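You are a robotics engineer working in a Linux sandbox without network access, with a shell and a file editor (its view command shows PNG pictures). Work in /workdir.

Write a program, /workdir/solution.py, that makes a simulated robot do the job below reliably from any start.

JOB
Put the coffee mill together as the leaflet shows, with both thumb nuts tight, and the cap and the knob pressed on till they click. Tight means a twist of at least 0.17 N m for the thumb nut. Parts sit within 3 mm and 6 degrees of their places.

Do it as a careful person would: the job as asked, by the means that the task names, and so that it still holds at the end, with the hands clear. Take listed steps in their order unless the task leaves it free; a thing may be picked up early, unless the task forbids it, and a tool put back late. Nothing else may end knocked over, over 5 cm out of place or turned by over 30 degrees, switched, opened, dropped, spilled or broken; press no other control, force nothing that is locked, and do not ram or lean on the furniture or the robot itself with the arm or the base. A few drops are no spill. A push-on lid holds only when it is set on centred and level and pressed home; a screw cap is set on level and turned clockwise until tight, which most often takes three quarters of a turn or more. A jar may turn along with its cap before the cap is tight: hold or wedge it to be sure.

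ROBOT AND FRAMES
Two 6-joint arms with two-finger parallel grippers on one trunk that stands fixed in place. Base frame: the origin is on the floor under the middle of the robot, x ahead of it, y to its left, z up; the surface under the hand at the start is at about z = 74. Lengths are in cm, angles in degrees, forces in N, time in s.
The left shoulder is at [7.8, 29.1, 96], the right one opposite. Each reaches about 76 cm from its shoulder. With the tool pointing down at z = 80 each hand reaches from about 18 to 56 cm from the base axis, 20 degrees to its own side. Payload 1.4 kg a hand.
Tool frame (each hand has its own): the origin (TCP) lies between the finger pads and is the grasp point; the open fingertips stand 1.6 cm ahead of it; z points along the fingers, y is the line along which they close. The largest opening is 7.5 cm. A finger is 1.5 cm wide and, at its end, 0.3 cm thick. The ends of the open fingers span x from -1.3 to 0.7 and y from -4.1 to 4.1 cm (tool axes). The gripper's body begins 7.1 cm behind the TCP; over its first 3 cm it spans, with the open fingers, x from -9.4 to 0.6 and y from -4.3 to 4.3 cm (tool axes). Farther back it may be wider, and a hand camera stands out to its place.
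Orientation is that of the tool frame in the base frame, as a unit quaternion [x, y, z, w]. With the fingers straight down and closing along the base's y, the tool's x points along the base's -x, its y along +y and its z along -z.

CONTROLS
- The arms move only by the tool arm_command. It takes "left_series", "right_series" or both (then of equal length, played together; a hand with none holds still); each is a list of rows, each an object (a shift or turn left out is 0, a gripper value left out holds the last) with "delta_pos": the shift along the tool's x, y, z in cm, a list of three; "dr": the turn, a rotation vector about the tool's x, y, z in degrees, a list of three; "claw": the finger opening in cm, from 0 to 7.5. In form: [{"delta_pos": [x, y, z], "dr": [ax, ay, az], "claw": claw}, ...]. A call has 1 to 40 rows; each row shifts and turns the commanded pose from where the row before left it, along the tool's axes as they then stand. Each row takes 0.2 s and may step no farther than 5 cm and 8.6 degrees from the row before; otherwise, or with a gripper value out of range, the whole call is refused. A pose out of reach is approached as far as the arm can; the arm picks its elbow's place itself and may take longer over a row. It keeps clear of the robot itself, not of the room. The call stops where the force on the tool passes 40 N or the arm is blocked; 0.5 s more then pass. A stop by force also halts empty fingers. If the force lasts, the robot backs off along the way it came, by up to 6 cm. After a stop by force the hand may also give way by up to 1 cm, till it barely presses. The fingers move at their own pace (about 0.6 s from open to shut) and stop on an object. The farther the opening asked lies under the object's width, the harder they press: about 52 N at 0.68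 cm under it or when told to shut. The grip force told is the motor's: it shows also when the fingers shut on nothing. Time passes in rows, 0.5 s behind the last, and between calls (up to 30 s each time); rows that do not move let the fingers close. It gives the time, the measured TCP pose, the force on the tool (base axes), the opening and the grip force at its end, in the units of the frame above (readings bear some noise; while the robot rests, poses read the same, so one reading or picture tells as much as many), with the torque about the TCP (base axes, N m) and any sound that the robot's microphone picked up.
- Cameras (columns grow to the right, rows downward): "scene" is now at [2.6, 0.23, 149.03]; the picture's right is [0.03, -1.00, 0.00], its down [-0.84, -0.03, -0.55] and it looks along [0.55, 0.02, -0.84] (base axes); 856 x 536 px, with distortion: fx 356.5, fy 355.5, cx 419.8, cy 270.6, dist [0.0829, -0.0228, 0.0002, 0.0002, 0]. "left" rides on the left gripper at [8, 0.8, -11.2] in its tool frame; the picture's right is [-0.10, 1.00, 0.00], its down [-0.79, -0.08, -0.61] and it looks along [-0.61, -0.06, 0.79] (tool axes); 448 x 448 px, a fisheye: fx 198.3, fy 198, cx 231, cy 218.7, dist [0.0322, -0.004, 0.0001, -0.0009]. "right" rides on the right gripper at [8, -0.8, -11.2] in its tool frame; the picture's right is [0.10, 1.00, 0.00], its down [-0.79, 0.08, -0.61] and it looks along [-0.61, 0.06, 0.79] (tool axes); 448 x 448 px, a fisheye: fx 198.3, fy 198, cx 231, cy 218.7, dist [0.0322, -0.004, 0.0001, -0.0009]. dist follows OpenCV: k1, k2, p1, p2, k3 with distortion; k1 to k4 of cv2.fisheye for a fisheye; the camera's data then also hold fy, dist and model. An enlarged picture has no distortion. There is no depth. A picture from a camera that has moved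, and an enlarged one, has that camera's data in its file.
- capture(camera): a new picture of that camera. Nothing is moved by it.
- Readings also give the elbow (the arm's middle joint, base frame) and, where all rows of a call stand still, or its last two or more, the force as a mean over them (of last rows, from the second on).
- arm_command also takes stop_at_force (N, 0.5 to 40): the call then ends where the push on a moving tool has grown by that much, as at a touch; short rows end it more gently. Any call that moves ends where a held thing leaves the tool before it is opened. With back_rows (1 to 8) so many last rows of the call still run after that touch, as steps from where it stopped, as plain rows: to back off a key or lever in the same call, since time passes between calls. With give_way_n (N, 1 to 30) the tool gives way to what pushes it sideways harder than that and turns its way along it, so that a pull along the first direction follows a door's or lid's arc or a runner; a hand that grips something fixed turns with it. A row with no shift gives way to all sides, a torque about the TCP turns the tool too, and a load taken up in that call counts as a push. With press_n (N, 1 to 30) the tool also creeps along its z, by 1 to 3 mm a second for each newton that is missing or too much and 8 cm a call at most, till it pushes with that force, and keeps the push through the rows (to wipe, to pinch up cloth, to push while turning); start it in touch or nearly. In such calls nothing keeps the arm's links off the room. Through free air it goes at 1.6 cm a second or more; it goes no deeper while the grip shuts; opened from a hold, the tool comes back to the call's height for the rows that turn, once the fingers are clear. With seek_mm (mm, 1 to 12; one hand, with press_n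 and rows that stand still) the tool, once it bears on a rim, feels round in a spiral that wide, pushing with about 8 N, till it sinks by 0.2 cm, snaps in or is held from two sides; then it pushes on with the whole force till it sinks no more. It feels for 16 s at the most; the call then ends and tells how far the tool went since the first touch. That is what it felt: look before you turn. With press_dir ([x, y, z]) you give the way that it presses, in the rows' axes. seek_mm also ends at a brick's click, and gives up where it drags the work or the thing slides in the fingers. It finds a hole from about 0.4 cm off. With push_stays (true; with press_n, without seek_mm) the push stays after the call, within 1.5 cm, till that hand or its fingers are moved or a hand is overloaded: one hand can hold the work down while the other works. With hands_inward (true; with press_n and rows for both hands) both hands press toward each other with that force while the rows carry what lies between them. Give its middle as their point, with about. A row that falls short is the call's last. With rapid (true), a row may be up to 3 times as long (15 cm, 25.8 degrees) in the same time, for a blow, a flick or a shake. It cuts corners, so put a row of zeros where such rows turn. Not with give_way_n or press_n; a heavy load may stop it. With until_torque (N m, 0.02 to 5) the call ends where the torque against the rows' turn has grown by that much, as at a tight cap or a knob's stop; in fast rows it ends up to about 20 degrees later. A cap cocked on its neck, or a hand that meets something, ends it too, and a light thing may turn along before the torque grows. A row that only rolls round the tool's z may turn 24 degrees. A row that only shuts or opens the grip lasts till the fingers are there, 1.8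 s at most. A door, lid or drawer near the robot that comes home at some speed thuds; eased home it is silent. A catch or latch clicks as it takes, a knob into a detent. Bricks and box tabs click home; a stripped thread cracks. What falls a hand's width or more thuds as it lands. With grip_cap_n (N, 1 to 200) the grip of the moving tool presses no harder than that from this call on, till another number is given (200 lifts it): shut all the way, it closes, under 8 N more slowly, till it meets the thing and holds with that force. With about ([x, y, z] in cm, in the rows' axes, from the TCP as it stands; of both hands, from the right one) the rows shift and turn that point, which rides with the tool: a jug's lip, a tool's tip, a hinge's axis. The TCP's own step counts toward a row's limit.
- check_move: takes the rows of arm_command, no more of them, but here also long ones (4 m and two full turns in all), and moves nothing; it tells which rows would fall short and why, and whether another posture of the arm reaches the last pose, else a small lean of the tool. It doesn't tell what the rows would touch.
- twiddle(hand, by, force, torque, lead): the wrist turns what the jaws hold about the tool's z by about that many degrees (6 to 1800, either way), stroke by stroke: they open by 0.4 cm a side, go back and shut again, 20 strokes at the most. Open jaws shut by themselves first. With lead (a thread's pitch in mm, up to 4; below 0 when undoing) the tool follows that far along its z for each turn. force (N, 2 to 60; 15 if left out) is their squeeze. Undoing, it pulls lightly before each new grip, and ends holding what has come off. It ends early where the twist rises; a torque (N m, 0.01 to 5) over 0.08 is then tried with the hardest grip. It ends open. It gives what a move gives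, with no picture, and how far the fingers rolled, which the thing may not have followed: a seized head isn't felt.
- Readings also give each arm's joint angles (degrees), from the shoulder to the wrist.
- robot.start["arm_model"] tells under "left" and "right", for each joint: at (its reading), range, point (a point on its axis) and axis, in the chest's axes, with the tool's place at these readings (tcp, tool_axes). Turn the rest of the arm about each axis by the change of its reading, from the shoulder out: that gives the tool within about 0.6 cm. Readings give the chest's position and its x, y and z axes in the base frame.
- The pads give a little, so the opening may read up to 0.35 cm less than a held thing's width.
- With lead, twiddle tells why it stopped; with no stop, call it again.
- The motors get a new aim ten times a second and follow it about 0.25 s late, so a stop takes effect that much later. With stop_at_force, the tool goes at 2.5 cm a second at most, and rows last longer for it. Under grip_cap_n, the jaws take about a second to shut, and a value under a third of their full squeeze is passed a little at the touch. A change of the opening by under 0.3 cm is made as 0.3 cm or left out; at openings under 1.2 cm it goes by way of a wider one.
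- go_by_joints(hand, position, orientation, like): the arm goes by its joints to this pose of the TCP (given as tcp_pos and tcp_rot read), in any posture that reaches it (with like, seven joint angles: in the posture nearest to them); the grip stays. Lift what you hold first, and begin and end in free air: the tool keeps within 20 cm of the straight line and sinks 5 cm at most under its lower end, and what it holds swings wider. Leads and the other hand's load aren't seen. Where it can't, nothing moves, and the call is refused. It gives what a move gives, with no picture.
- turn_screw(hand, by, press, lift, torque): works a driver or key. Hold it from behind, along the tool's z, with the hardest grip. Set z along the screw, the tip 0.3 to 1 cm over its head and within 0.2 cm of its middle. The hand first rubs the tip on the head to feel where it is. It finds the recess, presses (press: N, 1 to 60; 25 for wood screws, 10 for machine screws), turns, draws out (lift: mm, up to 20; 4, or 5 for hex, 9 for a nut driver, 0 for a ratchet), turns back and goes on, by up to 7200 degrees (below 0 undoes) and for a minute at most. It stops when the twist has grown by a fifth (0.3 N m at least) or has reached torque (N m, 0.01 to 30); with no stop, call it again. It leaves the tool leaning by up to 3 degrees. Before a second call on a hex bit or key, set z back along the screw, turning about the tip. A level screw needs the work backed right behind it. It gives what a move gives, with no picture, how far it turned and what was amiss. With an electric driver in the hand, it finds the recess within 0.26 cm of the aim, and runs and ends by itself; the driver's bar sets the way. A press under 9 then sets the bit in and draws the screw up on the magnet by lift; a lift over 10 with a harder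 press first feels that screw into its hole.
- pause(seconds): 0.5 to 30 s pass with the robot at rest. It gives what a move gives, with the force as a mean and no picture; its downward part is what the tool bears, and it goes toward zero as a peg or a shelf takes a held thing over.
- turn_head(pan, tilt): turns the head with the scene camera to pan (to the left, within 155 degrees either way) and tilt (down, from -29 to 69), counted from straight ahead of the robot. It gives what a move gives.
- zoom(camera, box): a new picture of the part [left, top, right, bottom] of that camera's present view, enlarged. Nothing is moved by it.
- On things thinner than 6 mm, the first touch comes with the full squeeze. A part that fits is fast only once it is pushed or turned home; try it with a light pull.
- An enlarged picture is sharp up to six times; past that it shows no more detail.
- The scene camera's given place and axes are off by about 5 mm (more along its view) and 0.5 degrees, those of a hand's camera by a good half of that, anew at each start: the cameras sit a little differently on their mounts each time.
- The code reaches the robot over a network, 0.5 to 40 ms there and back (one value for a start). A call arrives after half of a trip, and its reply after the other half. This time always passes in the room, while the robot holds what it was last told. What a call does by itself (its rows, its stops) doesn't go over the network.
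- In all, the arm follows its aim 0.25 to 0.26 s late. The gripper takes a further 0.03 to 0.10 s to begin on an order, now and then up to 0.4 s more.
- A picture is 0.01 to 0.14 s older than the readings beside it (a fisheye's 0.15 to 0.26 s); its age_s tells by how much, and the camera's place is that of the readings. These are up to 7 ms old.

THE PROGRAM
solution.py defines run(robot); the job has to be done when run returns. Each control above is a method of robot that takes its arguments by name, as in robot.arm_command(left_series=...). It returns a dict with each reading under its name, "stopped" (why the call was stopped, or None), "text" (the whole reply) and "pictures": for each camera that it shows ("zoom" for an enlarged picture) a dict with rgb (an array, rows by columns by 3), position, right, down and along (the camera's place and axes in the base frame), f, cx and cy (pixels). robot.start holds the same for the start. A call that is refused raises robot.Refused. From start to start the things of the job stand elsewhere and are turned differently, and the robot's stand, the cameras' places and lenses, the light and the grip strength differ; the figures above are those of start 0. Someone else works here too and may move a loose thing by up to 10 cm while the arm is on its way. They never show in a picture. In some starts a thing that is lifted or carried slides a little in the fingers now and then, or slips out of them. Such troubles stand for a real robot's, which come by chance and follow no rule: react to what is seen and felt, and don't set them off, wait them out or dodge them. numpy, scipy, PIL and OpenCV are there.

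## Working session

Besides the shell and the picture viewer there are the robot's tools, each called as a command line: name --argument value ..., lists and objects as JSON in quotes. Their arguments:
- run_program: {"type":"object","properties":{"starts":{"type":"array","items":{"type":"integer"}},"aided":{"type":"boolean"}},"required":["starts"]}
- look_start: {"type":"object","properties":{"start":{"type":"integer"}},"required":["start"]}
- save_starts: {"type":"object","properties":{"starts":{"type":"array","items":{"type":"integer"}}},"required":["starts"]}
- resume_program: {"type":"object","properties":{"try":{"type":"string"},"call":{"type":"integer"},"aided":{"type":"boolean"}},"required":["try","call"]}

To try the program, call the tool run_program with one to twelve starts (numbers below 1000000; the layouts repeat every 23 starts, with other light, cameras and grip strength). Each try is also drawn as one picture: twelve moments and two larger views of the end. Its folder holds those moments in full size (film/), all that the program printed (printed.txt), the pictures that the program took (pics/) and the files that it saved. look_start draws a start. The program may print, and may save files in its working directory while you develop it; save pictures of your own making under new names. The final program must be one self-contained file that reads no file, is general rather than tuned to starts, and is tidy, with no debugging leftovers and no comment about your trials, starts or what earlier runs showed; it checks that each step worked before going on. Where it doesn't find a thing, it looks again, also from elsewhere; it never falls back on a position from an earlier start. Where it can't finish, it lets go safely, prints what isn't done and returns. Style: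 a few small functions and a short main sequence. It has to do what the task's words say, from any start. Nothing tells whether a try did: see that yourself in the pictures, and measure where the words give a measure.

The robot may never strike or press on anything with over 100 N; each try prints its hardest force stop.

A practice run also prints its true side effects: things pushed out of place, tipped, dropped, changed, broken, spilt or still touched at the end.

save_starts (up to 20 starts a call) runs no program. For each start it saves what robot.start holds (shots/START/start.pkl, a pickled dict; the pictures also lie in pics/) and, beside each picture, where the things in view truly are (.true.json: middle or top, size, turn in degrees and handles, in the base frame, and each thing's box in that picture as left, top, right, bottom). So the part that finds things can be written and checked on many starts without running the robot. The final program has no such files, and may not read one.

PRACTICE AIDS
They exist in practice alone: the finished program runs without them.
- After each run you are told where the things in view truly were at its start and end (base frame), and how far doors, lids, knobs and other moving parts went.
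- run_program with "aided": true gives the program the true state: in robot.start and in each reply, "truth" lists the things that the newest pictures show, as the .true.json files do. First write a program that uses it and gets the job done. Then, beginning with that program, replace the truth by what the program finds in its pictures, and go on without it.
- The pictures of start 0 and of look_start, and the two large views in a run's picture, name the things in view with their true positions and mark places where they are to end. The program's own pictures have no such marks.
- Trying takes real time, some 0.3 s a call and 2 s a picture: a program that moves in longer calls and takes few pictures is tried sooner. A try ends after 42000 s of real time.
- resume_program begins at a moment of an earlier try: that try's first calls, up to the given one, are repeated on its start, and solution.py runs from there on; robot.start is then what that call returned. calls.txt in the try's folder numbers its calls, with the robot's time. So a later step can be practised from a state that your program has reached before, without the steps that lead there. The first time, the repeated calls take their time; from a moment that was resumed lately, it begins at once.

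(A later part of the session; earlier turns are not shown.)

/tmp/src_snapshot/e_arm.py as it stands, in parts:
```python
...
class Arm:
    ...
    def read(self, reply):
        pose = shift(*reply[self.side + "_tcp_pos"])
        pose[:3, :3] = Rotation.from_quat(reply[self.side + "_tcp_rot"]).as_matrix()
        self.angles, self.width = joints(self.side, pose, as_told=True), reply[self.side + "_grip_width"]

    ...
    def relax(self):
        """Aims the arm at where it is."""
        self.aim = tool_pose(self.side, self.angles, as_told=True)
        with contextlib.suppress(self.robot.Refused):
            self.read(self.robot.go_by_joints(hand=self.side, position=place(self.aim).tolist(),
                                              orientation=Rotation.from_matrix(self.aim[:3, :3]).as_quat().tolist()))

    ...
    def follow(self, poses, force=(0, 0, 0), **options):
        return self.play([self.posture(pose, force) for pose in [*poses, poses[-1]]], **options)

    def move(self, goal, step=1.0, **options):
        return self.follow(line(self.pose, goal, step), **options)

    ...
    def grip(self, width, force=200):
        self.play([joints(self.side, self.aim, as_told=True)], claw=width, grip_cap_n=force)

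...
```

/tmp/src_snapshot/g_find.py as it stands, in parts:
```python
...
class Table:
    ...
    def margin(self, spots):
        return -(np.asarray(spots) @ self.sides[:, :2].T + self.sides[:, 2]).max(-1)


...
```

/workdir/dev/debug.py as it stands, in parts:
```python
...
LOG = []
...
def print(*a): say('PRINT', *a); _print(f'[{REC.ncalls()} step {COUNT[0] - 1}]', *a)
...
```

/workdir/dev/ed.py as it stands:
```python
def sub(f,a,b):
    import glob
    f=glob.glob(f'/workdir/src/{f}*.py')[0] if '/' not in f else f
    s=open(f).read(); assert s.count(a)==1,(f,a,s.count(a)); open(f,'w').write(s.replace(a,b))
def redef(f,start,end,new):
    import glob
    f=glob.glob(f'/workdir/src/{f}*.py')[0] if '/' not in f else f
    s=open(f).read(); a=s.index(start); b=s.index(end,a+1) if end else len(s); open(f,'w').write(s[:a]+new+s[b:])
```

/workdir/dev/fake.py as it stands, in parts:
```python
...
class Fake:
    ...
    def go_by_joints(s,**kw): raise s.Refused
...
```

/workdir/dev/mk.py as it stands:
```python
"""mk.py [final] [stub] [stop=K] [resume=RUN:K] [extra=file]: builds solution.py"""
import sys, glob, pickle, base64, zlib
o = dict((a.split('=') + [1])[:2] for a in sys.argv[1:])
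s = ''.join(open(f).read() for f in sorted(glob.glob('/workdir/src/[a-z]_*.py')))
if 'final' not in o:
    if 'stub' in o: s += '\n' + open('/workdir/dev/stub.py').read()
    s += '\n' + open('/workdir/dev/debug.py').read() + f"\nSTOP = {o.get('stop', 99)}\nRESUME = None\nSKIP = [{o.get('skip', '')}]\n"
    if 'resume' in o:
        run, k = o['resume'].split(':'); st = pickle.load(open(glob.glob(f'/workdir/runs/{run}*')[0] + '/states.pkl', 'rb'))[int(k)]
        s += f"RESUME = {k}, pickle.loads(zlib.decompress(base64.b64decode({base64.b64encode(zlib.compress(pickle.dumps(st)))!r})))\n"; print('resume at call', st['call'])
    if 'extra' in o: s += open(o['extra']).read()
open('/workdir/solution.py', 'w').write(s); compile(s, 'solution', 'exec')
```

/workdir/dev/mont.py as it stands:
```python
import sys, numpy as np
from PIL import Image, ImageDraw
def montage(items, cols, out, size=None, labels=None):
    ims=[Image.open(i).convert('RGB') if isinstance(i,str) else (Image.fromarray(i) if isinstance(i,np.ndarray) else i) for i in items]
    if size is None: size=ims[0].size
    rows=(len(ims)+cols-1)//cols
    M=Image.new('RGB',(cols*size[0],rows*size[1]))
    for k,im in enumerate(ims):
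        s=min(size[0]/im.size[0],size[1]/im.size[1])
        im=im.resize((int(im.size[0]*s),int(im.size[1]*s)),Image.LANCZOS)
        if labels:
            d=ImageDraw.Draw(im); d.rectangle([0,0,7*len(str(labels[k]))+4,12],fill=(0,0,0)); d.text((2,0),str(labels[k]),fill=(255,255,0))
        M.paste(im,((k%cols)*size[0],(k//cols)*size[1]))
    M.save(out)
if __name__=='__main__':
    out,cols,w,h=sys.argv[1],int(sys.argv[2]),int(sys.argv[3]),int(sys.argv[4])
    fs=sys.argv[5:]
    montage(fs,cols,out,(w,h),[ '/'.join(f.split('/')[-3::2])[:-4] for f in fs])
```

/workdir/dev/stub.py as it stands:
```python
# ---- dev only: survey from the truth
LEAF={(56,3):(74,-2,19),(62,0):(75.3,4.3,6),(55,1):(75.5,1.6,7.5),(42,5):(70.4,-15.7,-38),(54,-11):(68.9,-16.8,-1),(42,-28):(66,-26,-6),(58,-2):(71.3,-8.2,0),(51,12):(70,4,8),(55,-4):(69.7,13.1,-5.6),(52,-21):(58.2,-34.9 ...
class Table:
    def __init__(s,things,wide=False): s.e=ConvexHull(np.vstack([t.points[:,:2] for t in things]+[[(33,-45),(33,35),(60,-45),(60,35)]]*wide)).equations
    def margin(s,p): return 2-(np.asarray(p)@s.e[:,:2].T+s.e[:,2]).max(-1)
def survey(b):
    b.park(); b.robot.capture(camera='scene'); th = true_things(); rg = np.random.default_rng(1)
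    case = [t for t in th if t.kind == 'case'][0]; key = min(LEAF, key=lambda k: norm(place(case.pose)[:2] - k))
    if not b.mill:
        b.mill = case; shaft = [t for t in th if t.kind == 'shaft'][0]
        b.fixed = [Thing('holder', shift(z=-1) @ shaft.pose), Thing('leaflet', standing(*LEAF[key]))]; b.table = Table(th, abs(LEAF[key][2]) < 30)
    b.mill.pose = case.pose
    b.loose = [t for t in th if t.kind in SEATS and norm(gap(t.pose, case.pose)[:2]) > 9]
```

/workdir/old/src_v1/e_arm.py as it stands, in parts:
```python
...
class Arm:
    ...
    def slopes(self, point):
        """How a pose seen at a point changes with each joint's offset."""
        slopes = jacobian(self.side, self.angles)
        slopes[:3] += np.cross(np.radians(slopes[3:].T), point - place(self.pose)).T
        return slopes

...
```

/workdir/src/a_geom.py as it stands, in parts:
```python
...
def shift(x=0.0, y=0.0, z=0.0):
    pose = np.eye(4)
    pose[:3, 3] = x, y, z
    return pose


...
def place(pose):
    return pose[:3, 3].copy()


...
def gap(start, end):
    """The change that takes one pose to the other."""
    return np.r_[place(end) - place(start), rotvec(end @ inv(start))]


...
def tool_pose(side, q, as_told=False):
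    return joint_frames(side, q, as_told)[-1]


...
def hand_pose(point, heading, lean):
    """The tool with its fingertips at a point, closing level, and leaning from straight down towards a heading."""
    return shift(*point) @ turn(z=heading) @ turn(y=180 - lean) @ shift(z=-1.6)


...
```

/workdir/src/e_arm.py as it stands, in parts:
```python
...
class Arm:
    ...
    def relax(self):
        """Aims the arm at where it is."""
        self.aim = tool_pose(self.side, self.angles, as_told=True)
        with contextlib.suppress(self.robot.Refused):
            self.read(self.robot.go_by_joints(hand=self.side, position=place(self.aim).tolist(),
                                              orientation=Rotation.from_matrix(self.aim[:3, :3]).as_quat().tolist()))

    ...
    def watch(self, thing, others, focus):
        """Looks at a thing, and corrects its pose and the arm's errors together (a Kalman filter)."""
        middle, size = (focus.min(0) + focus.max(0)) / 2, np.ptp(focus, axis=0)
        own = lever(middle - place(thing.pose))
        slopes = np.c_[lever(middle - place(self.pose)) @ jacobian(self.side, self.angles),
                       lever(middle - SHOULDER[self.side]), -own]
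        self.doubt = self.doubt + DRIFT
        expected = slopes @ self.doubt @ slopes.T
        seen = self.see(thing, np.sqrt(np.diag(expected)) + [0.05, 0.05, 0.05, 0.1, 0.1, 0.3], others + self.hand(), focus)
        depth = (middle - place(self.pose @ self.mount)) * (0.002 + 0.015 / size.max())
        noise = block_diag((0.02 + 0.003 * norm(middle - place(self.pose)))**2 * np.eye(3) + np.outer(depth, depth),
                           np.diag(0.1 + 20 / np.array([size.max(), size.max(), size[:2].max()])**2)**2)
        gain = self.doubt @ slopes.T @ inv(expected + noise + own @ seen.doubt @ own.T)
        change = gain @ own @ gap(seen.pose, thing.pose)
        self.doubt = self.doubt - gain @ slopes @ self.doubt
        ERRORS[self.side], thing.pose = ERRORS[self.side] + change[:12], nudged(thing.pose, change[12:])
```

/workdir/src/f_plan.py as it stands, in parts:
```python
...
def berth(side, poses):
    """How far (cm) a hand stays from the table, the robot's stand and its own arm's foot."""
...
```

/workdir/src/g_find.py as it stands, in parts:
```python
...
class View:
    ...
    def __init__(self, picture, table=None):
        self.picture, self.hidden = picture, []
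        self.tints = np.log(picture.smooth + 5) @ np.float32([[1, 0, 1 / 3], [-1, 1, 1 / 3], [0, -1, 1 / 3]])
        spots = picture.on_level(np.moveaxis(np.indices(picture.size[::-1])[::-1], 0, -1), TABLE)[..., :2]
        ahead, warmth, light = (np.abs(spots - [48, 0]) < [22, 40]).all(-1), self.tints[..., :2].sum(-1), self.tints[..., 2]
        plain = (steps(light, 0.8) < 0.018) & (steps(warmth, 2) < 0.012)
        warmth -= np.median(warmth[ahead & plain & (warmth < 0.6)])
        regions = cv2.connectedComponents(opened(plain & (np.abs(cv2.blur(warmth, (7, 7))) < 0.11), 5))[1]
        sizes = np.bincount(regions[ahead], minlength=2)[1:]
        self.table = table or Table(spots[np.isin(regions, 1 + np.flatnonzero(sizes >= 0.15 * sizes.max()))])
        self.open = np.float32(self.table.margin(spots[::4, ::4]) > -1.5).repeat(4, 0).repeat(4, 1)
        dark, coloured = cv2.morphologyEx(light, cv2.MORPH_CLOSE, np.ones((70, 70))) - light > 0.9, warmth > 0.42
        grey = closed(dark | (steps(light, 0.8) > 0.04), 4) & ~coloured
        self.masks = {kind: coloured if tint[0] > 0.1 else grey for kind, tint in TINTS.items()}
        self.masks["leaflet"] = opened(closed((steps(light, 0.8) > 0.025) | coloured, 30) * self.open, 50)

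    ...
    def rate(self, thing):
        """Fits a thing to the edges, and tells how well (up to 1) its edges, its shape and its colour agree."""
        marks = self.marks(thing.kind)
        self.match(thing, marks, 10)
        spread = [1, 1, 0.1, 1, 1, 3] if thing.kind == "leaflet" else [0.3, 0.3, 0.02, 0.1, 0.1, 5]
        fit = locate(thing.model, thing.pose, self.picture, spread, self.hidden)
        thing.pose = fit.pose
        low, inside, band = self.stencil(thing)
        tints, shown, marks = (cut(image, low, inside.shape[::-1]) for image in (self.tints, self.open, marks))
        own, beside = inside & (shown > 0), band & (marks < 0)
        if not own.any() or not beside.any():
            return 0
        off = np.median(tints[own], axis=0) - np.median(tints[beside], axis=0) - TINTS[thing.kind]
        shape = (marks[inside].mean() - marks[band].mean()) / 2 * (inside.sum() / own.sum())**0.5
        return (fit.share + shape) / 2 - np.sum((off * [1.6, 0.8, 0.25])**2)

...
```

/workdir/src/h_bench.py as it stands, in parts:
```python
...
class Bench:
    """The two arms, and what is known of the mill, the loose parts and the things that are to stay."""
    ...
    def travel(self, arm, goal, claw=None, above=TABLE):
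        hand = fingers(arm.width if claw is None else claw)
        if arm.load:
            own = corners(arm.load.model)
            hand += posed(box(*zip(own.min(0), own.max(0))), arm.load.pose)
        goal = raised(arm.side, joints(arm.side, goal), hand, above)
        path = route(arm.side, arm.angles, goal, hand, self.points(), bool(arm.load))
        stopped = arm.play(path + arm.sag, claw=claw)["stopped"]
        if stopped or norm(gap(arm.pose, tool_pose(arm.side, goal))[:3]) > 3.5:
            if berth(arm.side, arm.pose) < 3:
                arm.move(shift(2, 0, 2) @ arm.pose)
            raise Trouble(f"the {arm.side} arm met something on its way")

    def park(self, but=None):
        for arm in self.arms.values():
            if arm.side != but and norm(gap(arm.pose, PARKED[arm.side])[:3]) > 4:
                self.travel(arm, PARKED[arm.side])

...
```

```bash
cd /workdir; for s in 8 11; do grep -E "DROP|PRINT|>>" runs/034_start$s/log.txt | grep -v thud | sed 's/\.00//g; s/DROP //; s/  */ /g; s/ [0-9]*s\]/]/' | cut -c1-190; echo; done
```

```text
[56] nut from [45 11 78] -> [([37.2, 14.4, 74.7], 0, 33.0), ([42.7, 13.3, 74.7], 0, 162.0)] found [([37.0, 14.4, 74.0], 0), ([42.5, 13.4, 74.0], 0)]
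[77] cap from [ 41 -21 79] -> [([39.6, -22.0, 74.9], 0, -92.0)] found [([39.7, -22.2, 74.0], 0)]
[98] knob from [ 53 -27 78] -> [([52.5, -26.0, 75.3], 71, -137.0)] found [([54.1, -26.9, 74.7], 71)]
[119] spacer from [42 -7 82] -> [([39.1, -8.1, 74.5], 0, 155.0)] found [([39.1, -8.1, 74.0], 0)]
[140] nut from [46 3 87] -> [([40.2, 4.6, 75.1], 90, -72.0), ([42.7, 13.3, 74.7], 0, 162.0)] found [([42.5, 13.4, 74.0], 0), ([40.7, 4.8, 75.2], 90)]
[162] ring from [46 2 86] -> [([44.6, 2.1, 75.4], 0, -75.0)] found [([44.6, 2.1, 74.0], 0)]
[183] lid from [50 31 77] -> [([50.9, 31.1, 74.8], 0, 115.0)] found [([50.6, 31.4, 74.0], 0)]
[204] crank from [ 45 -14 82] -> [([40.6, -15.4, 75.0], 0, -176.0)] found [([44.9, -15.2, 74.0], 0)]
[225] hopper from [50 15 81] -> [([49.0, 15.8, 76.3], 0, 130.0)] found [([48.9, 16.0, 74.0], 0)]
[246] drawer from [45 20 83] -> [([40.0, 25.6, 77.0], 90, 67.0)] found []
[267] shaft from [ 64 -11 86] -> [([63.5, -3.3, 74.9], 96, -51.0)] found []
[288] nut from [45 5 85] -> [([40.2, 4.6, 75.1], 90, -72.0), ([44.3, 13.6, 74.7], 0, 145.0)] found [([40.7, 4.9, 75.2], 90), ([44.2, 13.7, 74.0], 0)]
[309] cap from [ 39 -20 78] -> [([39.1, -21.1, 74.9], 0, -91.0)] found [([39.2, -21.3, 74.0], 0)]
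[330] knob lying from [ 51 -14 87] -> [([40.0, -10.2, 75.4], 90, 118.0)] found [([41.5, -9.5, 74.7], 71)]
[351] spacer from [40 -8 78] -> [([40.0, -7.3, 74.5], 0, 156.0)] found [([40.0, -7.4, 74.0], 0)]
[372] nut lying from [45 4 87] -> [([44.9, 2.0, 75.9], 86, -65.0), ([44.3, 13.6, 74.7], 0, 145.0)] found [([44.2, 13.7, 74.0], 0)]
[393] ring from [47 3 85] -> [([46.3, 2.7, 75.4], 0, -80.0)] found [([46.2, 2.8, 74.0], 0)]
[414] lid from [53 11 86] -> [([52.5, 9.8, 74.8], 0, 134.0)] found [([52.4, 9.9, 74.0], 0)]
[435] crank from [ 39 -16 80] -> [([35.1, -16.5, 75.0], 0, -174.0)] found [([39.3, -16.2, 74.0], 0)]
[457] hopper from [44 5 89] -> [([48.6, 14.4, 76.3], 180, 99.0)] found []
[460] trouble drawer the drawer is not where it should be
[473] trouble shaft the shaft is not where it should be
[506] nut from [46 4 86] -> [([46.5, 2.7, 75.9], 88, -78.0), ([78.9, -29.0, 1.1], 90, -109.0)] found []
[528] cap from [ 44 -14 81] -> [([32.9, -23.0, 74.8], 89, -78.0)] found []
[528] no plan knob 0
[528] no plan spacer 0
[528] no plan nut 0
[531] trouble ring the ring is not where it should be
[541] no plan lid 1
[562] crank from [ 38 -17 78] -> [([34.4, -15.5, 75.0], 0, -175.0)] found [([38.6, -15.3, 74.0], 0)]
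[562] no plan hopper 0
[565] trouble drawer the drawer is not where it should be
[575] no plan shaft 0
[575] no plan nut 0
[575] no plan cap 0
[575] no plan knob 0
[575] no plan spacer 0
[575] no plan nut 0
[578] trouble ring the ring is not where it should be
[588] no plan lid 1
[609] crank from [ 35 -17 78] -> [([19.9, -20.1, 3.4], 29, -40.0)] found []
[609] no plan hopper 0
[609] no plan drawer 1
[609] no plan shaft 0
[609] no plan nut 0
[609] no plan cap 0
[609] no plan knob 0
[609] no plan spacer 0
[609] no plan nut 0
[609] no plan ring 1
[609] no plan lid 1
[609] no plan crank 0
[609] no plan hopper 0
[609] no plan drawer 1
[609] no plan shaft 0

[57] nut from [41 -4 80] -> [([41.5, -1.8, 74.7], 0, -130.0), ([49.7, 38.8, 74.7], 0, 159.0)] found [([41.9, -2.1, 74.0], 0), ([50.4, 38.3, 74.0], 0)]
[78] cap from [50 14 78] -> [([49.3, 15.2, 74.9], 0, -8.0)] found [([49.8, 14.7, 74.0], 0)]
[99] knob from [ 31 -31 81] -> [([29.9, -31.1, 75.7], 0, -4.0)] found [([30.1, -31.1, 74.0], 0)]
[120] spacer from [ 36 -12 80] -> [([38.2, -6.3, 74.8], 90, -36.0)] found [([38.7, -6.3, 74.9], 90)]
[141] nut from [44 -6 81] -> [([43.2, -5.2, 74.7], 0, -135.0), ([49.7, 38.8, 74.7], 0, 159.0)] found [([43.6, -5.5, 74.0], 0), ([50.4, 38.3, 74.0], 0)]
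[162] ring from [ 35 -14 84] -> [([34.2, -10.9, 75.4], 0, -53.0)] found [([34.5, -11.1, 74.0], 0)]
[183] lid from [40 -7 80] -> [([40.2, -4.0, 76.0], 23, 152.0)] found [([41.0, -4.3, 74.0], 0)]
[204] crank from [ 34 -13 86] -> [([33.8, -18.4, 75.0], 0, -20.0)] found [([30.1, -17.0, 74.0], 0)]
[226] hopper from [ 35 -11 82] -> [([39.6, -9.4, 77.1], 70, 83.0)] found []
[247] drawer from [45 8 80] -> [([44.2, 9.5, 76.2], 0, -173.0)] found [([44.6, 9.2, 74.0], 0)]
[268] shaft from [52 -8 81] -> [([59.2, -1.1, 75.3], 99, -118.0)] found [([56.6, -7.1, 75.6], 96)]
[271] trouble nut the nut is not where it should be
[303] cap from [ 36 -13 85] -> [([-36.6, -61.7, 0.8], 87, -9.0)] found []
[324] knob from [ 29 -31 79] -> [([29.6, -31.1, 75.7], 0, -4.0)] found [([29.8, -31.1, 74.0], 0)]
[327] trouble spacer the spacer is not where it should be
[358] nut from [55 6 77] -> [] found [([52.7, 8.3, 74.0], 0)]
[385] ring from [ 38 -14 81] -> [] found [([37.7, -14.1, 74.0], 0)]
[409] lid from [ 46 -15 87] -> [] found [([48.2, -13.6, 74.0], 0)]
[430] crank from [ 31 -25 88] -> [] found [([28.7, -23.3, 74.0], 0)]
[451] hopper from [44 -8 84] -> [] found [([44.8, -8.4, 74.0], 0)]
[472] drawer from [32 -7 79] -> [] found [([33.4, -6.4, 74.0], 0)]
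[497] shaft lying from [ 53 -17 88] -> [] found [([53.7, -13.9, 75.6], 96)]
[519] nut from [46 -5 83] -> [] found [([44.3, -3.0, 75.2], 90), ([43.6, -5.6, 74.0], 0)]
[519] no plan cap 0
[540] knob from [ 28 -31 79] -> [] found [([28.3, -30.7, 74.0], 0)]
[546] >> left hand out of reach, approached as far as the arm can: row 3 (row 3: the arm would meet the robot's body; short by 0.3 cm and 1.0 degrees)
[548] trouble spacer the spacer is not where it should be
[549] >> left hand out of reach, approached as far as the arm can: row 1 (row 1: the arm would meet the robot's body; short by 0.7 cm and 2.0 degrees)
[550] >> left hand out of reach, approached as far as the arm can: row 1 (row 1: the arm would meet the robot's body; short by 0.7 cm and 2.0 degrees)
[551] >> left hand out of reach, approached as far as the arm can: row 1 (row 1: the arm would meet the robot's body; short by 0.6 cm and 2.0 degrees)
[552] >> left hand out of reach, approached as far as the arm can: row 1 (row 1: the arm would meet the robot's body; short by 0.7 cm and 2.0 degrees)
[552] trouble nut the left arm met something on its way
[553] >> left hand out of reach, approached as far as the arm can: row 1 (row 1: the arm would meet the robot's body; short by 0.6 cm and 2.0 degrees)
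[554] >> left hand out of reach, approached as far as the arm can: row 1 (row 1: the arm would meet the robot's body; short by 0.8 cm and 2.0 degrees)
[555] >> left hand out of reach, approached as far as the arm can: row 1 (row 1: the arm would meet the robot's body; short by 0.6 cm and 2.0 degrees)
[556] >> left hand out of reach, approached as far as the arm can: row 1 (row 1: the arm would meet the robot's body; short by 0.7 cm and 2.0 degrees)
[556] trouble ring the left arm met something on its way
[557] >> left hand out of reach, approached as far as the arm can: row 1 (row 1: the arm would meet the robot's body; short by 0.6 cm and 2.0 degrees)
[558] >> left hand out of reach, approached as far as the arm can: row 1 (row 1: the arm would meet the robot's body; short by 0.7 cm and 2.0 degrees)
[558] no plan lid 0
[559] >> left hand out of reach, approached as far as the arm can: row 1 (row 1: the arm would meet the robot's body; short by 0.6 cm and 2.0 degrees)
[560] >> left hand out of reach, approached as far as the arm can: row 1 (row 1: the arm would meet the robot's body; short by 0.8 cm and 2.0 degrees)
[560] trouble crank the left arm met something on its way
[561] >> left hand out of reach, approached as far as the arm can: row 1 (row 1: the arm would meet the robot's body; short by 0.7 cm and 2.0 degrees)
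[562] >> left hand out of reach, approached as far as the arm can: row 1 (row 1: the arm would meet the robot's body; short by 0.7 cm and 2.0 degrees)
[563] >> left hand out of reach, approached as far as the arm can: row 1 (row 1: the arm would meet the robot's body; short by 0.7 cm and 2.0 degrees)
[564] >> left hand out of reach, approached as far as the arm can: row 1 (row 1: the arm would meet the robot's body; short by 0.7 cm and 2.0 degrees)
[564] trouble hopper the left arm met something on its way
[565] >> left hand out of reach, approached as far as the arm can: row 1 (row 1: the arm would meet the robot's body; short by 0.6 cm and 2.0 degrees)
[566] >> left hand out of reach, approached as far as the arm can: row 1 (row 1: the arm would meet the robot's body; short by 0.7 cm and 2.0 degrees)
[567] >> left hand out of reach, approached as far as the arm can: row 2 (row 2: the arm would meet the robot's body; short by 0.7 cm and 2.0 degrees)
[569] trouble drawer the left arm met something on its way
[601] shaft lying from [ 52 -18 88] -> [] found [([53.7, -16.4, 75.6], 96)]
[601] no plan nut 2
[601] no plan cap 1
[622] knob from [ 32 -31 82] -> [] found []
[622] no plan spacer 1
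[622] no plan nut 2
[643] ring from [ 44 -16 85] -> [] found [([36.0, -18.4, 74.0], 0)]
[643] no plan lid 0
[664] crank from [ 30 -27 82] -> [] found [([30.9, -26.7, 74.0], 0)]
[686] hopper from [ 45 -13 87] -> [] found []
[712] drawer from [ 31 -12 79] -> [] found [([30.4, -11.9, 74.0], 0)]
[712] no plan shaft 1
[712] no plan nut 2
[715] trouble cap the cap is not where it should be
[725] no plan knob 0
[725] no plan spacer 1
[725] no plan nut 2
[746] ring from [ 33 -27 86] -> [] found [([35.7, -24.1, 74.0], 0)]
```

```bash
cd /workdir/runs/034_start11; ls s0*.jpg | tr '\n' ' '; grep -E "^\[(26[89]|27[0-9]|32[4-9]|33[0-9]|54[0-9]|56[6-9]) " log.txt | grep -v SURVEY | cut -c1-140; python ../../dev/mont.py ../../tmp/m.png 2 900 375 s0268.jpg s0324.jpg s0357.jpg s0600.jpg v0271.jpg v0327.jpg
```

```text
s0011.jpg s0056.jpg s0077.jpg s0098.jpg s0119.jpg s0140.jpg s0161.jpg s0182.jpg s0203.jpg s0225.jpg s0246.jpg s0267.jpg s0281.jpg s0302.jpg s0323.jpg s0337.jpg s0357.jpg s0384.jpg s0408.jpg s0429.jpg s0450.jpg s0471.jpg s0496.jpg s0518.jpg s0539.jpg s0579.jpg s0600.jpg s0621.jpg s0642.jpg s0663.jpg s0685.jpg s0711.jpg s0725.jpg s0745.jpg [268 835s] DROP shaft  from [52.00 -8.00 81.00] -> [([59.2, -1.1, 75.3], 99, -118.0)] found [([56.6, -7.1, 75.6], 96)]
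[268 835s] pick right nut [43.56 -5.47 74.00] lean 20 w 2.35 q [35.00 43.00 96.00 23.00 12.00 36.00]
[271 876s]   watch r nut 0.18 [5.14 1.92 0.57 1.55 0.56 0.31] [-0.5, 0.4, -0.2, 0.8, -1.1, -2.6, 0.4, 0.0, -0.0, -0.1, -0.3, -0.0]
[271 876s] DROP trouble nut the nut is not where it should be
[324 1028s] DROP knob  from [ 29.00 -31.00  79.00] -> [([29.6, -31.1, 75.7], 0, -4.0)] found [([29.8, -31.1, 74.0], 0)]
[324 1028s] pick right spacer [38.84 -6.12 74.90] lean 10 w 1.8 q [37.00 42.00 99.00 28.00 -1.00 -9.00]
[327 1068s]   watch r spacer 0.29 [ 0.24  0.01 -0.32 -0.16  0.15  0.51] [-0.5, 0.4, -0.1, 0.6, -1.2, -2.6, 0.4, 0.0, 0.0, -0.1, -0.3, -0.0]
[327 1068s] DROP trouble spacer the spacer is not where it should be
[337 1078s] pick left nut [50.36 38.27 74.00] lean 20 w 2.35 q [11.00 42.00 99.00 18.00 -1.00 -2.00]
[339 1116s]   watch l nut 0.69 [-0.11  0.25  0.16  0.02  1.03  0.04] [-0.3, 0.8, -0.2, 1.2, -0.7, -2.3, 0.8, -0.1, -0.1, 0.1, -0.8, -0.0]
[540 1730s] DROP knob  from [ 28.00 -31.00  79.00] -> [] found [([28.3, -30.7, 74.0], 0)]
[540 1730s] pick left spacer [20.82 39.35 74.90] lean 20 w 1.8 q [ 17.00  28.00 138.00  30.00 -10.00  33.00]
[543 1769s]   watch l spacer 0.56 [-3.31 -0.81  0.10  0.18  1.49 14.89] [-0.5, 0.7, -0.2, 1.3, -0.8, -2.4, 0.9, -0.1, -0.1, -0.0, -0.8, -0.0
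[544 1775s]     ease settle [ 0.44  0.18  0.05 -1.10  0.38 -0.47]
[545 1778s]     ease settle [ 0.54  0.15 -0.11 -1.06  0.27 -0.24]
[546 1779s]   >> left hand out of reach, approached as far as the arm can: row 3 (row 3: the arm would meet the robot's body; short by 0.3 c
[546 1779s]     ease settle [ 0.13  0.04 -0.04 -0.84  0.14 -0.28]
[548 1779s]   watch l spacer 0.09 [ 0.03 -0.28  0.65 -0.06 -0.78 -0.88] [-1.1, 0.7, -0.5, 1.4, -0.9, -2.5, 1.2, 0.3, -0.2, -0.0, -0.8, -0.1]
[548 1779s] DROP trouble spacer the spacer is not where it should be
[549 1781s]   >> left hand out of reach, approached as far as the arm can: row 1 (row 1: the arm would meet the robot's body; short by 0.7 c
[566 1803s]   >> left hand out of reach, approached as far as the arm can: row 1 (row 1: the arm would meet the robot's body; short by 0.7 c
[566 1803s] pick left drawer [33.45 -6.38 74.00] lean 35 w 6.29 q [-40.00  43.00  98.00  29.00  35.00  76.00]
[567 1805s]   >> left hand out of reach, approached as far as the arm can: row 2 (row 2: the arm would meet the robot's body; short by 0.7 c
[569 1807s] DROP trouble drawer the left arm met something on its wayTraceback (most recent call last):
  File "/workdir/runs/034_start11/../../dev/mont.py", line 18, in <module>
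    montage(fs,cols,out,(w,h),[ '/'.join(f.split('/')[-3::2])[:-4] for f in fs])
    ~~~~~~~^^^^^^^^^^^^^^^^^^^^^^^^^^^^^^^^^^^^^^^^^^^^^^^^^^^^^^^^^^^^^^^^^^^^^
  File "/workdir/runs/034_start11/../../dev/mont.py", line 4, in montage
    ims=[Image.open(i).convert('RGB') if isinstance(i,str) else (Image.fromarray(i) if isinstance(i,np.ndarray) else i) for i in items]
         ~~~~~~~~~~^^^
    fp = builtins.open(filename, "rb")
FileNotFoundError: [Errno 2] No such file or directory: 's0268.jpg'
```

View /workdir/tmp/m.png

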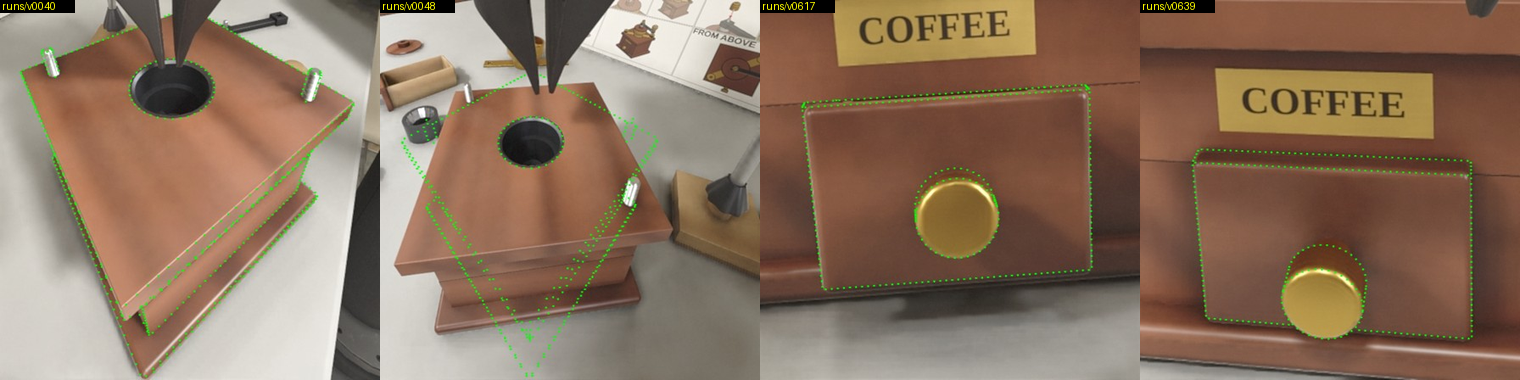

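```bash
cd /workdir/runs/034_start11
python ../../dev/mont.py ../../tmp/m.png 2 900 375 s0267.jpg s0337.jpg s0357.jpg s0600.jpg ../034_start8/s0266.jpg ../034_start8/s0527.jpg
```

```text
(no output)
```

View /workdir/tmp/m.png

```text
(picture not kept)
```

```bash
cd /workdir; grep -E "^\[(266|472|505|527) .*SURVEY" runs/034_start8/log.txt | cut -c1-420; cat > tmp/esc.py <<'E'

def _run(robot):
    b = Bench(robot); b.park(); a = b.arms['left']
    for how in 'big', 'shut', 'joints', 'small':
        b.travel(a, hand_pose([30, 40, 82], 0, 20), claw=3)
        a.move(shift(-16) @ a.pose); a.grip(7.5); a.move(shift(-1) @ a.pose); p = a.pose
        try:
            if how == 'small': a.move(shift(2, 0, 2) @ p)
            if how == 'big': a.follow([shift(3, 0, 2) @ p])
            if how == 'shut': a.move(shift(2, 0, 2) @ p, claw=0.5)
            if how == 'joints': a.read(robot.go_by_joints(hand='left', position=(place(p) + [5, 0, 5]).tolist(), orientation=Rotation.from_matrix(p[:3, :3]).as_quat().tolist())); a.relax()
        except robot.Refused as e: print(e)
        print(how, place(p), berth('left', p), gap(p, a.pose), LOG[-1][-150:])
E
python dev/mk.py extra=tmp/esc.py
```

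```text
[266 802s] SURVEY case(54.9,-3.5,-109) lid(50.6,31.3) hopper(48.9,15.8,177) spacer(39.1,-8.1) ring(44.6,2.1) nut(42.5,13.4) cap(39.7,-22.2) nut(40.7,4.9 LYING -155) crank(44.9,-15.2,-175) knob(54.1,-26.9 LYING 146) leaflet(69.2,12.6,-4) holder(63.1,-19.1,78) missing ['drawer', 'shaft']
[505 1604s] SURVEY case(54.9,-3.5,-109) lid(57.6,7.4) drawer(41.5,26.2,-25) ring(56.7,8.8) cap(39.2,-21.3) spacer(40.0,-7.4) crank(39.3,-16.2,-173) knob(41.6,-9.8 LYING -160) leaflet(69.2,12.6,-4) holder(63.1,-19.1,78) missing ['hopper', 'shaft', 'nut', 'nut']
[527 1677s] SURVEY case(54.9,-3.5,-109) lid(57.6,7.4) drawer(41.5,26.2,-25) ring(56.7,8.8) leaflet(69.2,12.6,-4) holder(63.1,-19.1,-12) missing ['hopper', 'shaft', 'crank', 'knob', 'nut', 'nut', 'cap', 'spacer']
```

run_program --starts '[5]' --aided true

```text
start 5: the program ran to its end; ended at 57 s after 31 calls; force stops 0; side effects: none; picture: runs/035_start5/film.png
truly, at the start (base frame, cm): coffee mill case middle [42.5, -28.0, 79.7], turned -3.0 degrees; burr shaft middle [50.0, -43.8, 81.7], turned -72.0 degrees; ring burr middle [58.8, -55.0, 75.4], turned -96.0 degrees; bean hopper middle [51.7, -1.5, 76.3], turned -3.0 degrees; hopper lid middle [47.6, 11.6, 74.8], turned 109.0 degrees; steel spacer middle [31.7, -35.9, 74.5], turned -28.0 degrees; mill crank middle [55.5, -18.5, 75.0], turned -86.0 degrees; grounds drawer middle [26.4, -23.7, 76.2], turned -48.0 degrees; thumb nut middle [38.8, -14.0, 74.7], turned -111.0 degrees; thumb nut middle [32.3, 7.3, 74.7], turned 175.0 degrees; shaft cap middle [32.2, -69.0, 74.9], turned -146.0 degrees; crank knob middle [32.3, -62.0, 75.7], turned 76.0 degrees; shaft holder middle [50.0, -43.8, 75.0], turned -72.0 degrees
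truly, at the end (base frame, cm): coffee mill case middle [42.5, -28.0, 79.7], turned -3.0 degrees; burr shaft middle [50.0, -43.8, 81.7], turned -72.0 degrees; ring burr middle [58.8, -55.0, 75.4], turned -96.0 degrees; bean hopper middle [51.7, -1.5, 76.3], turned -3.0 degrees; hopper lid middle [47.6, 11.6, 74.8], turned 109.0 degrees; steel spacer middle [31.7, -35.9, 74.5], turned -28.0 degrees; mill crank middle [55.5, -18.5, 75.0], turned -86.0 degrees; grounds drawer middle [26.4, -23.7, 76.2], turned -48.0 degrees; thumb nut middle [38.8, -14.0, 74.7], turned -111.0 degrees; thumb nut middle [32.3, 7.3, 74.7], turned 175.0 degrees; shaft cap middle [32.2, -69.0, 74.9], turned -146.0 degrees; crank knob middle [32.3, -62.0, 75.7], turned 76.0 degrees
[9 step -1] big [18.05 40.33 83.53] -0.12023438655985075 [ 3.14  0.03  2.04  0.00 -0.58 -0.00] 2s]   >> left hand out of reach, approached as far as the arm can: row 2 (row 2: the arm would meet the robot's body; short by 0.5 cm and 0.0 degrees)
[16 step -1] shut [18.04 40.18 83.58] -0.10170094059298052 [ 1.97 -0.12  1.92 -0.09 -0.36 -0.13] 2s]   >> left hand out of reach, approached as far as the arm can: row 1 (row 1: the arm would meet the robot's body; short by 0.4 cm and 0.0 degrees)
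[24 step -1] joints [18.02 40.05 83.49] -0.10560046408817314 [ 4.93  0.01  4.92 -0.25 -0.23  0.07] 4s]   >> left hand out of reach, approached as far as the arm can: row 1 (row 1: the arm would meet the robot's body; short by 0.3 cm and 0.0 degrees)
[31 step -1] small [17.99 40.01 83.49] -0.14577617158871803 [ 2.04 -0.02  1.95 -0.32 -0.25 -0.17] 5s]   >> left hand out of reach, approached as far as the arm can: row 2 (row 2: the arm would meet the robot's body; short by 0.5 cm and 0.0 degrees)
real 31 cpu 1 pics 0 feels 0
```

```bash
cd /workdir; cat > /tmp/e.py <<'E'
import sys; sys.path.insert(0,'/workdir/dev')
from ed import *
sub('e_','''        self.aim = tool_pose(self.side, self.angles, as_told=True)
        with''','''        self.aim, self.sag = tool_pose(self.side, self.angles, as_told=True), np.zeros(6)
        with''')
sub('h_','arm.move(shift(2, 0, 2) @ arm.pose)','arm.follow([shift(3, 0, 2) @ arm.pose])')
sub('g_','if not own.any() or not beside.any():','if own.sum() <= 0.3 * inside.sum() or not beside.any():')
sub('g_','''np.float32(self.table.margin(spots[::4, ::4]) > -1.5).repeat(4, 0).repeat(4, 1)''','''np.float32(self.table.margin(spots[::4, ::4]) > -1.5).repeat(4, 0).repeat(4, 1) * (spots[..., 0] > 20)''')
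redef('e_','        gain = self.doubt','        self.doubt = self.doubt - gain','''        noise, surprise = noise + own @ seen.doubt @ own.T, own @ gap(seen.pose, thing.pose)
        if surprise @ inv(expected + noise) @ surprise > 50:  # the thing has been moved
            self.doubt[12:, 12:] += np.diag(gap(seen.pose, thing.pose) * [3, 3, 0, 0, 0, 3])**2
        gain = self.doubt @ slopes.T @ inv(slopes @ self.doubt @ slopes.T + noise)
        change = gain @ surprise
''')
E
python /tmp/e.py; python dev/mk.py
```

```text
(no output)
```

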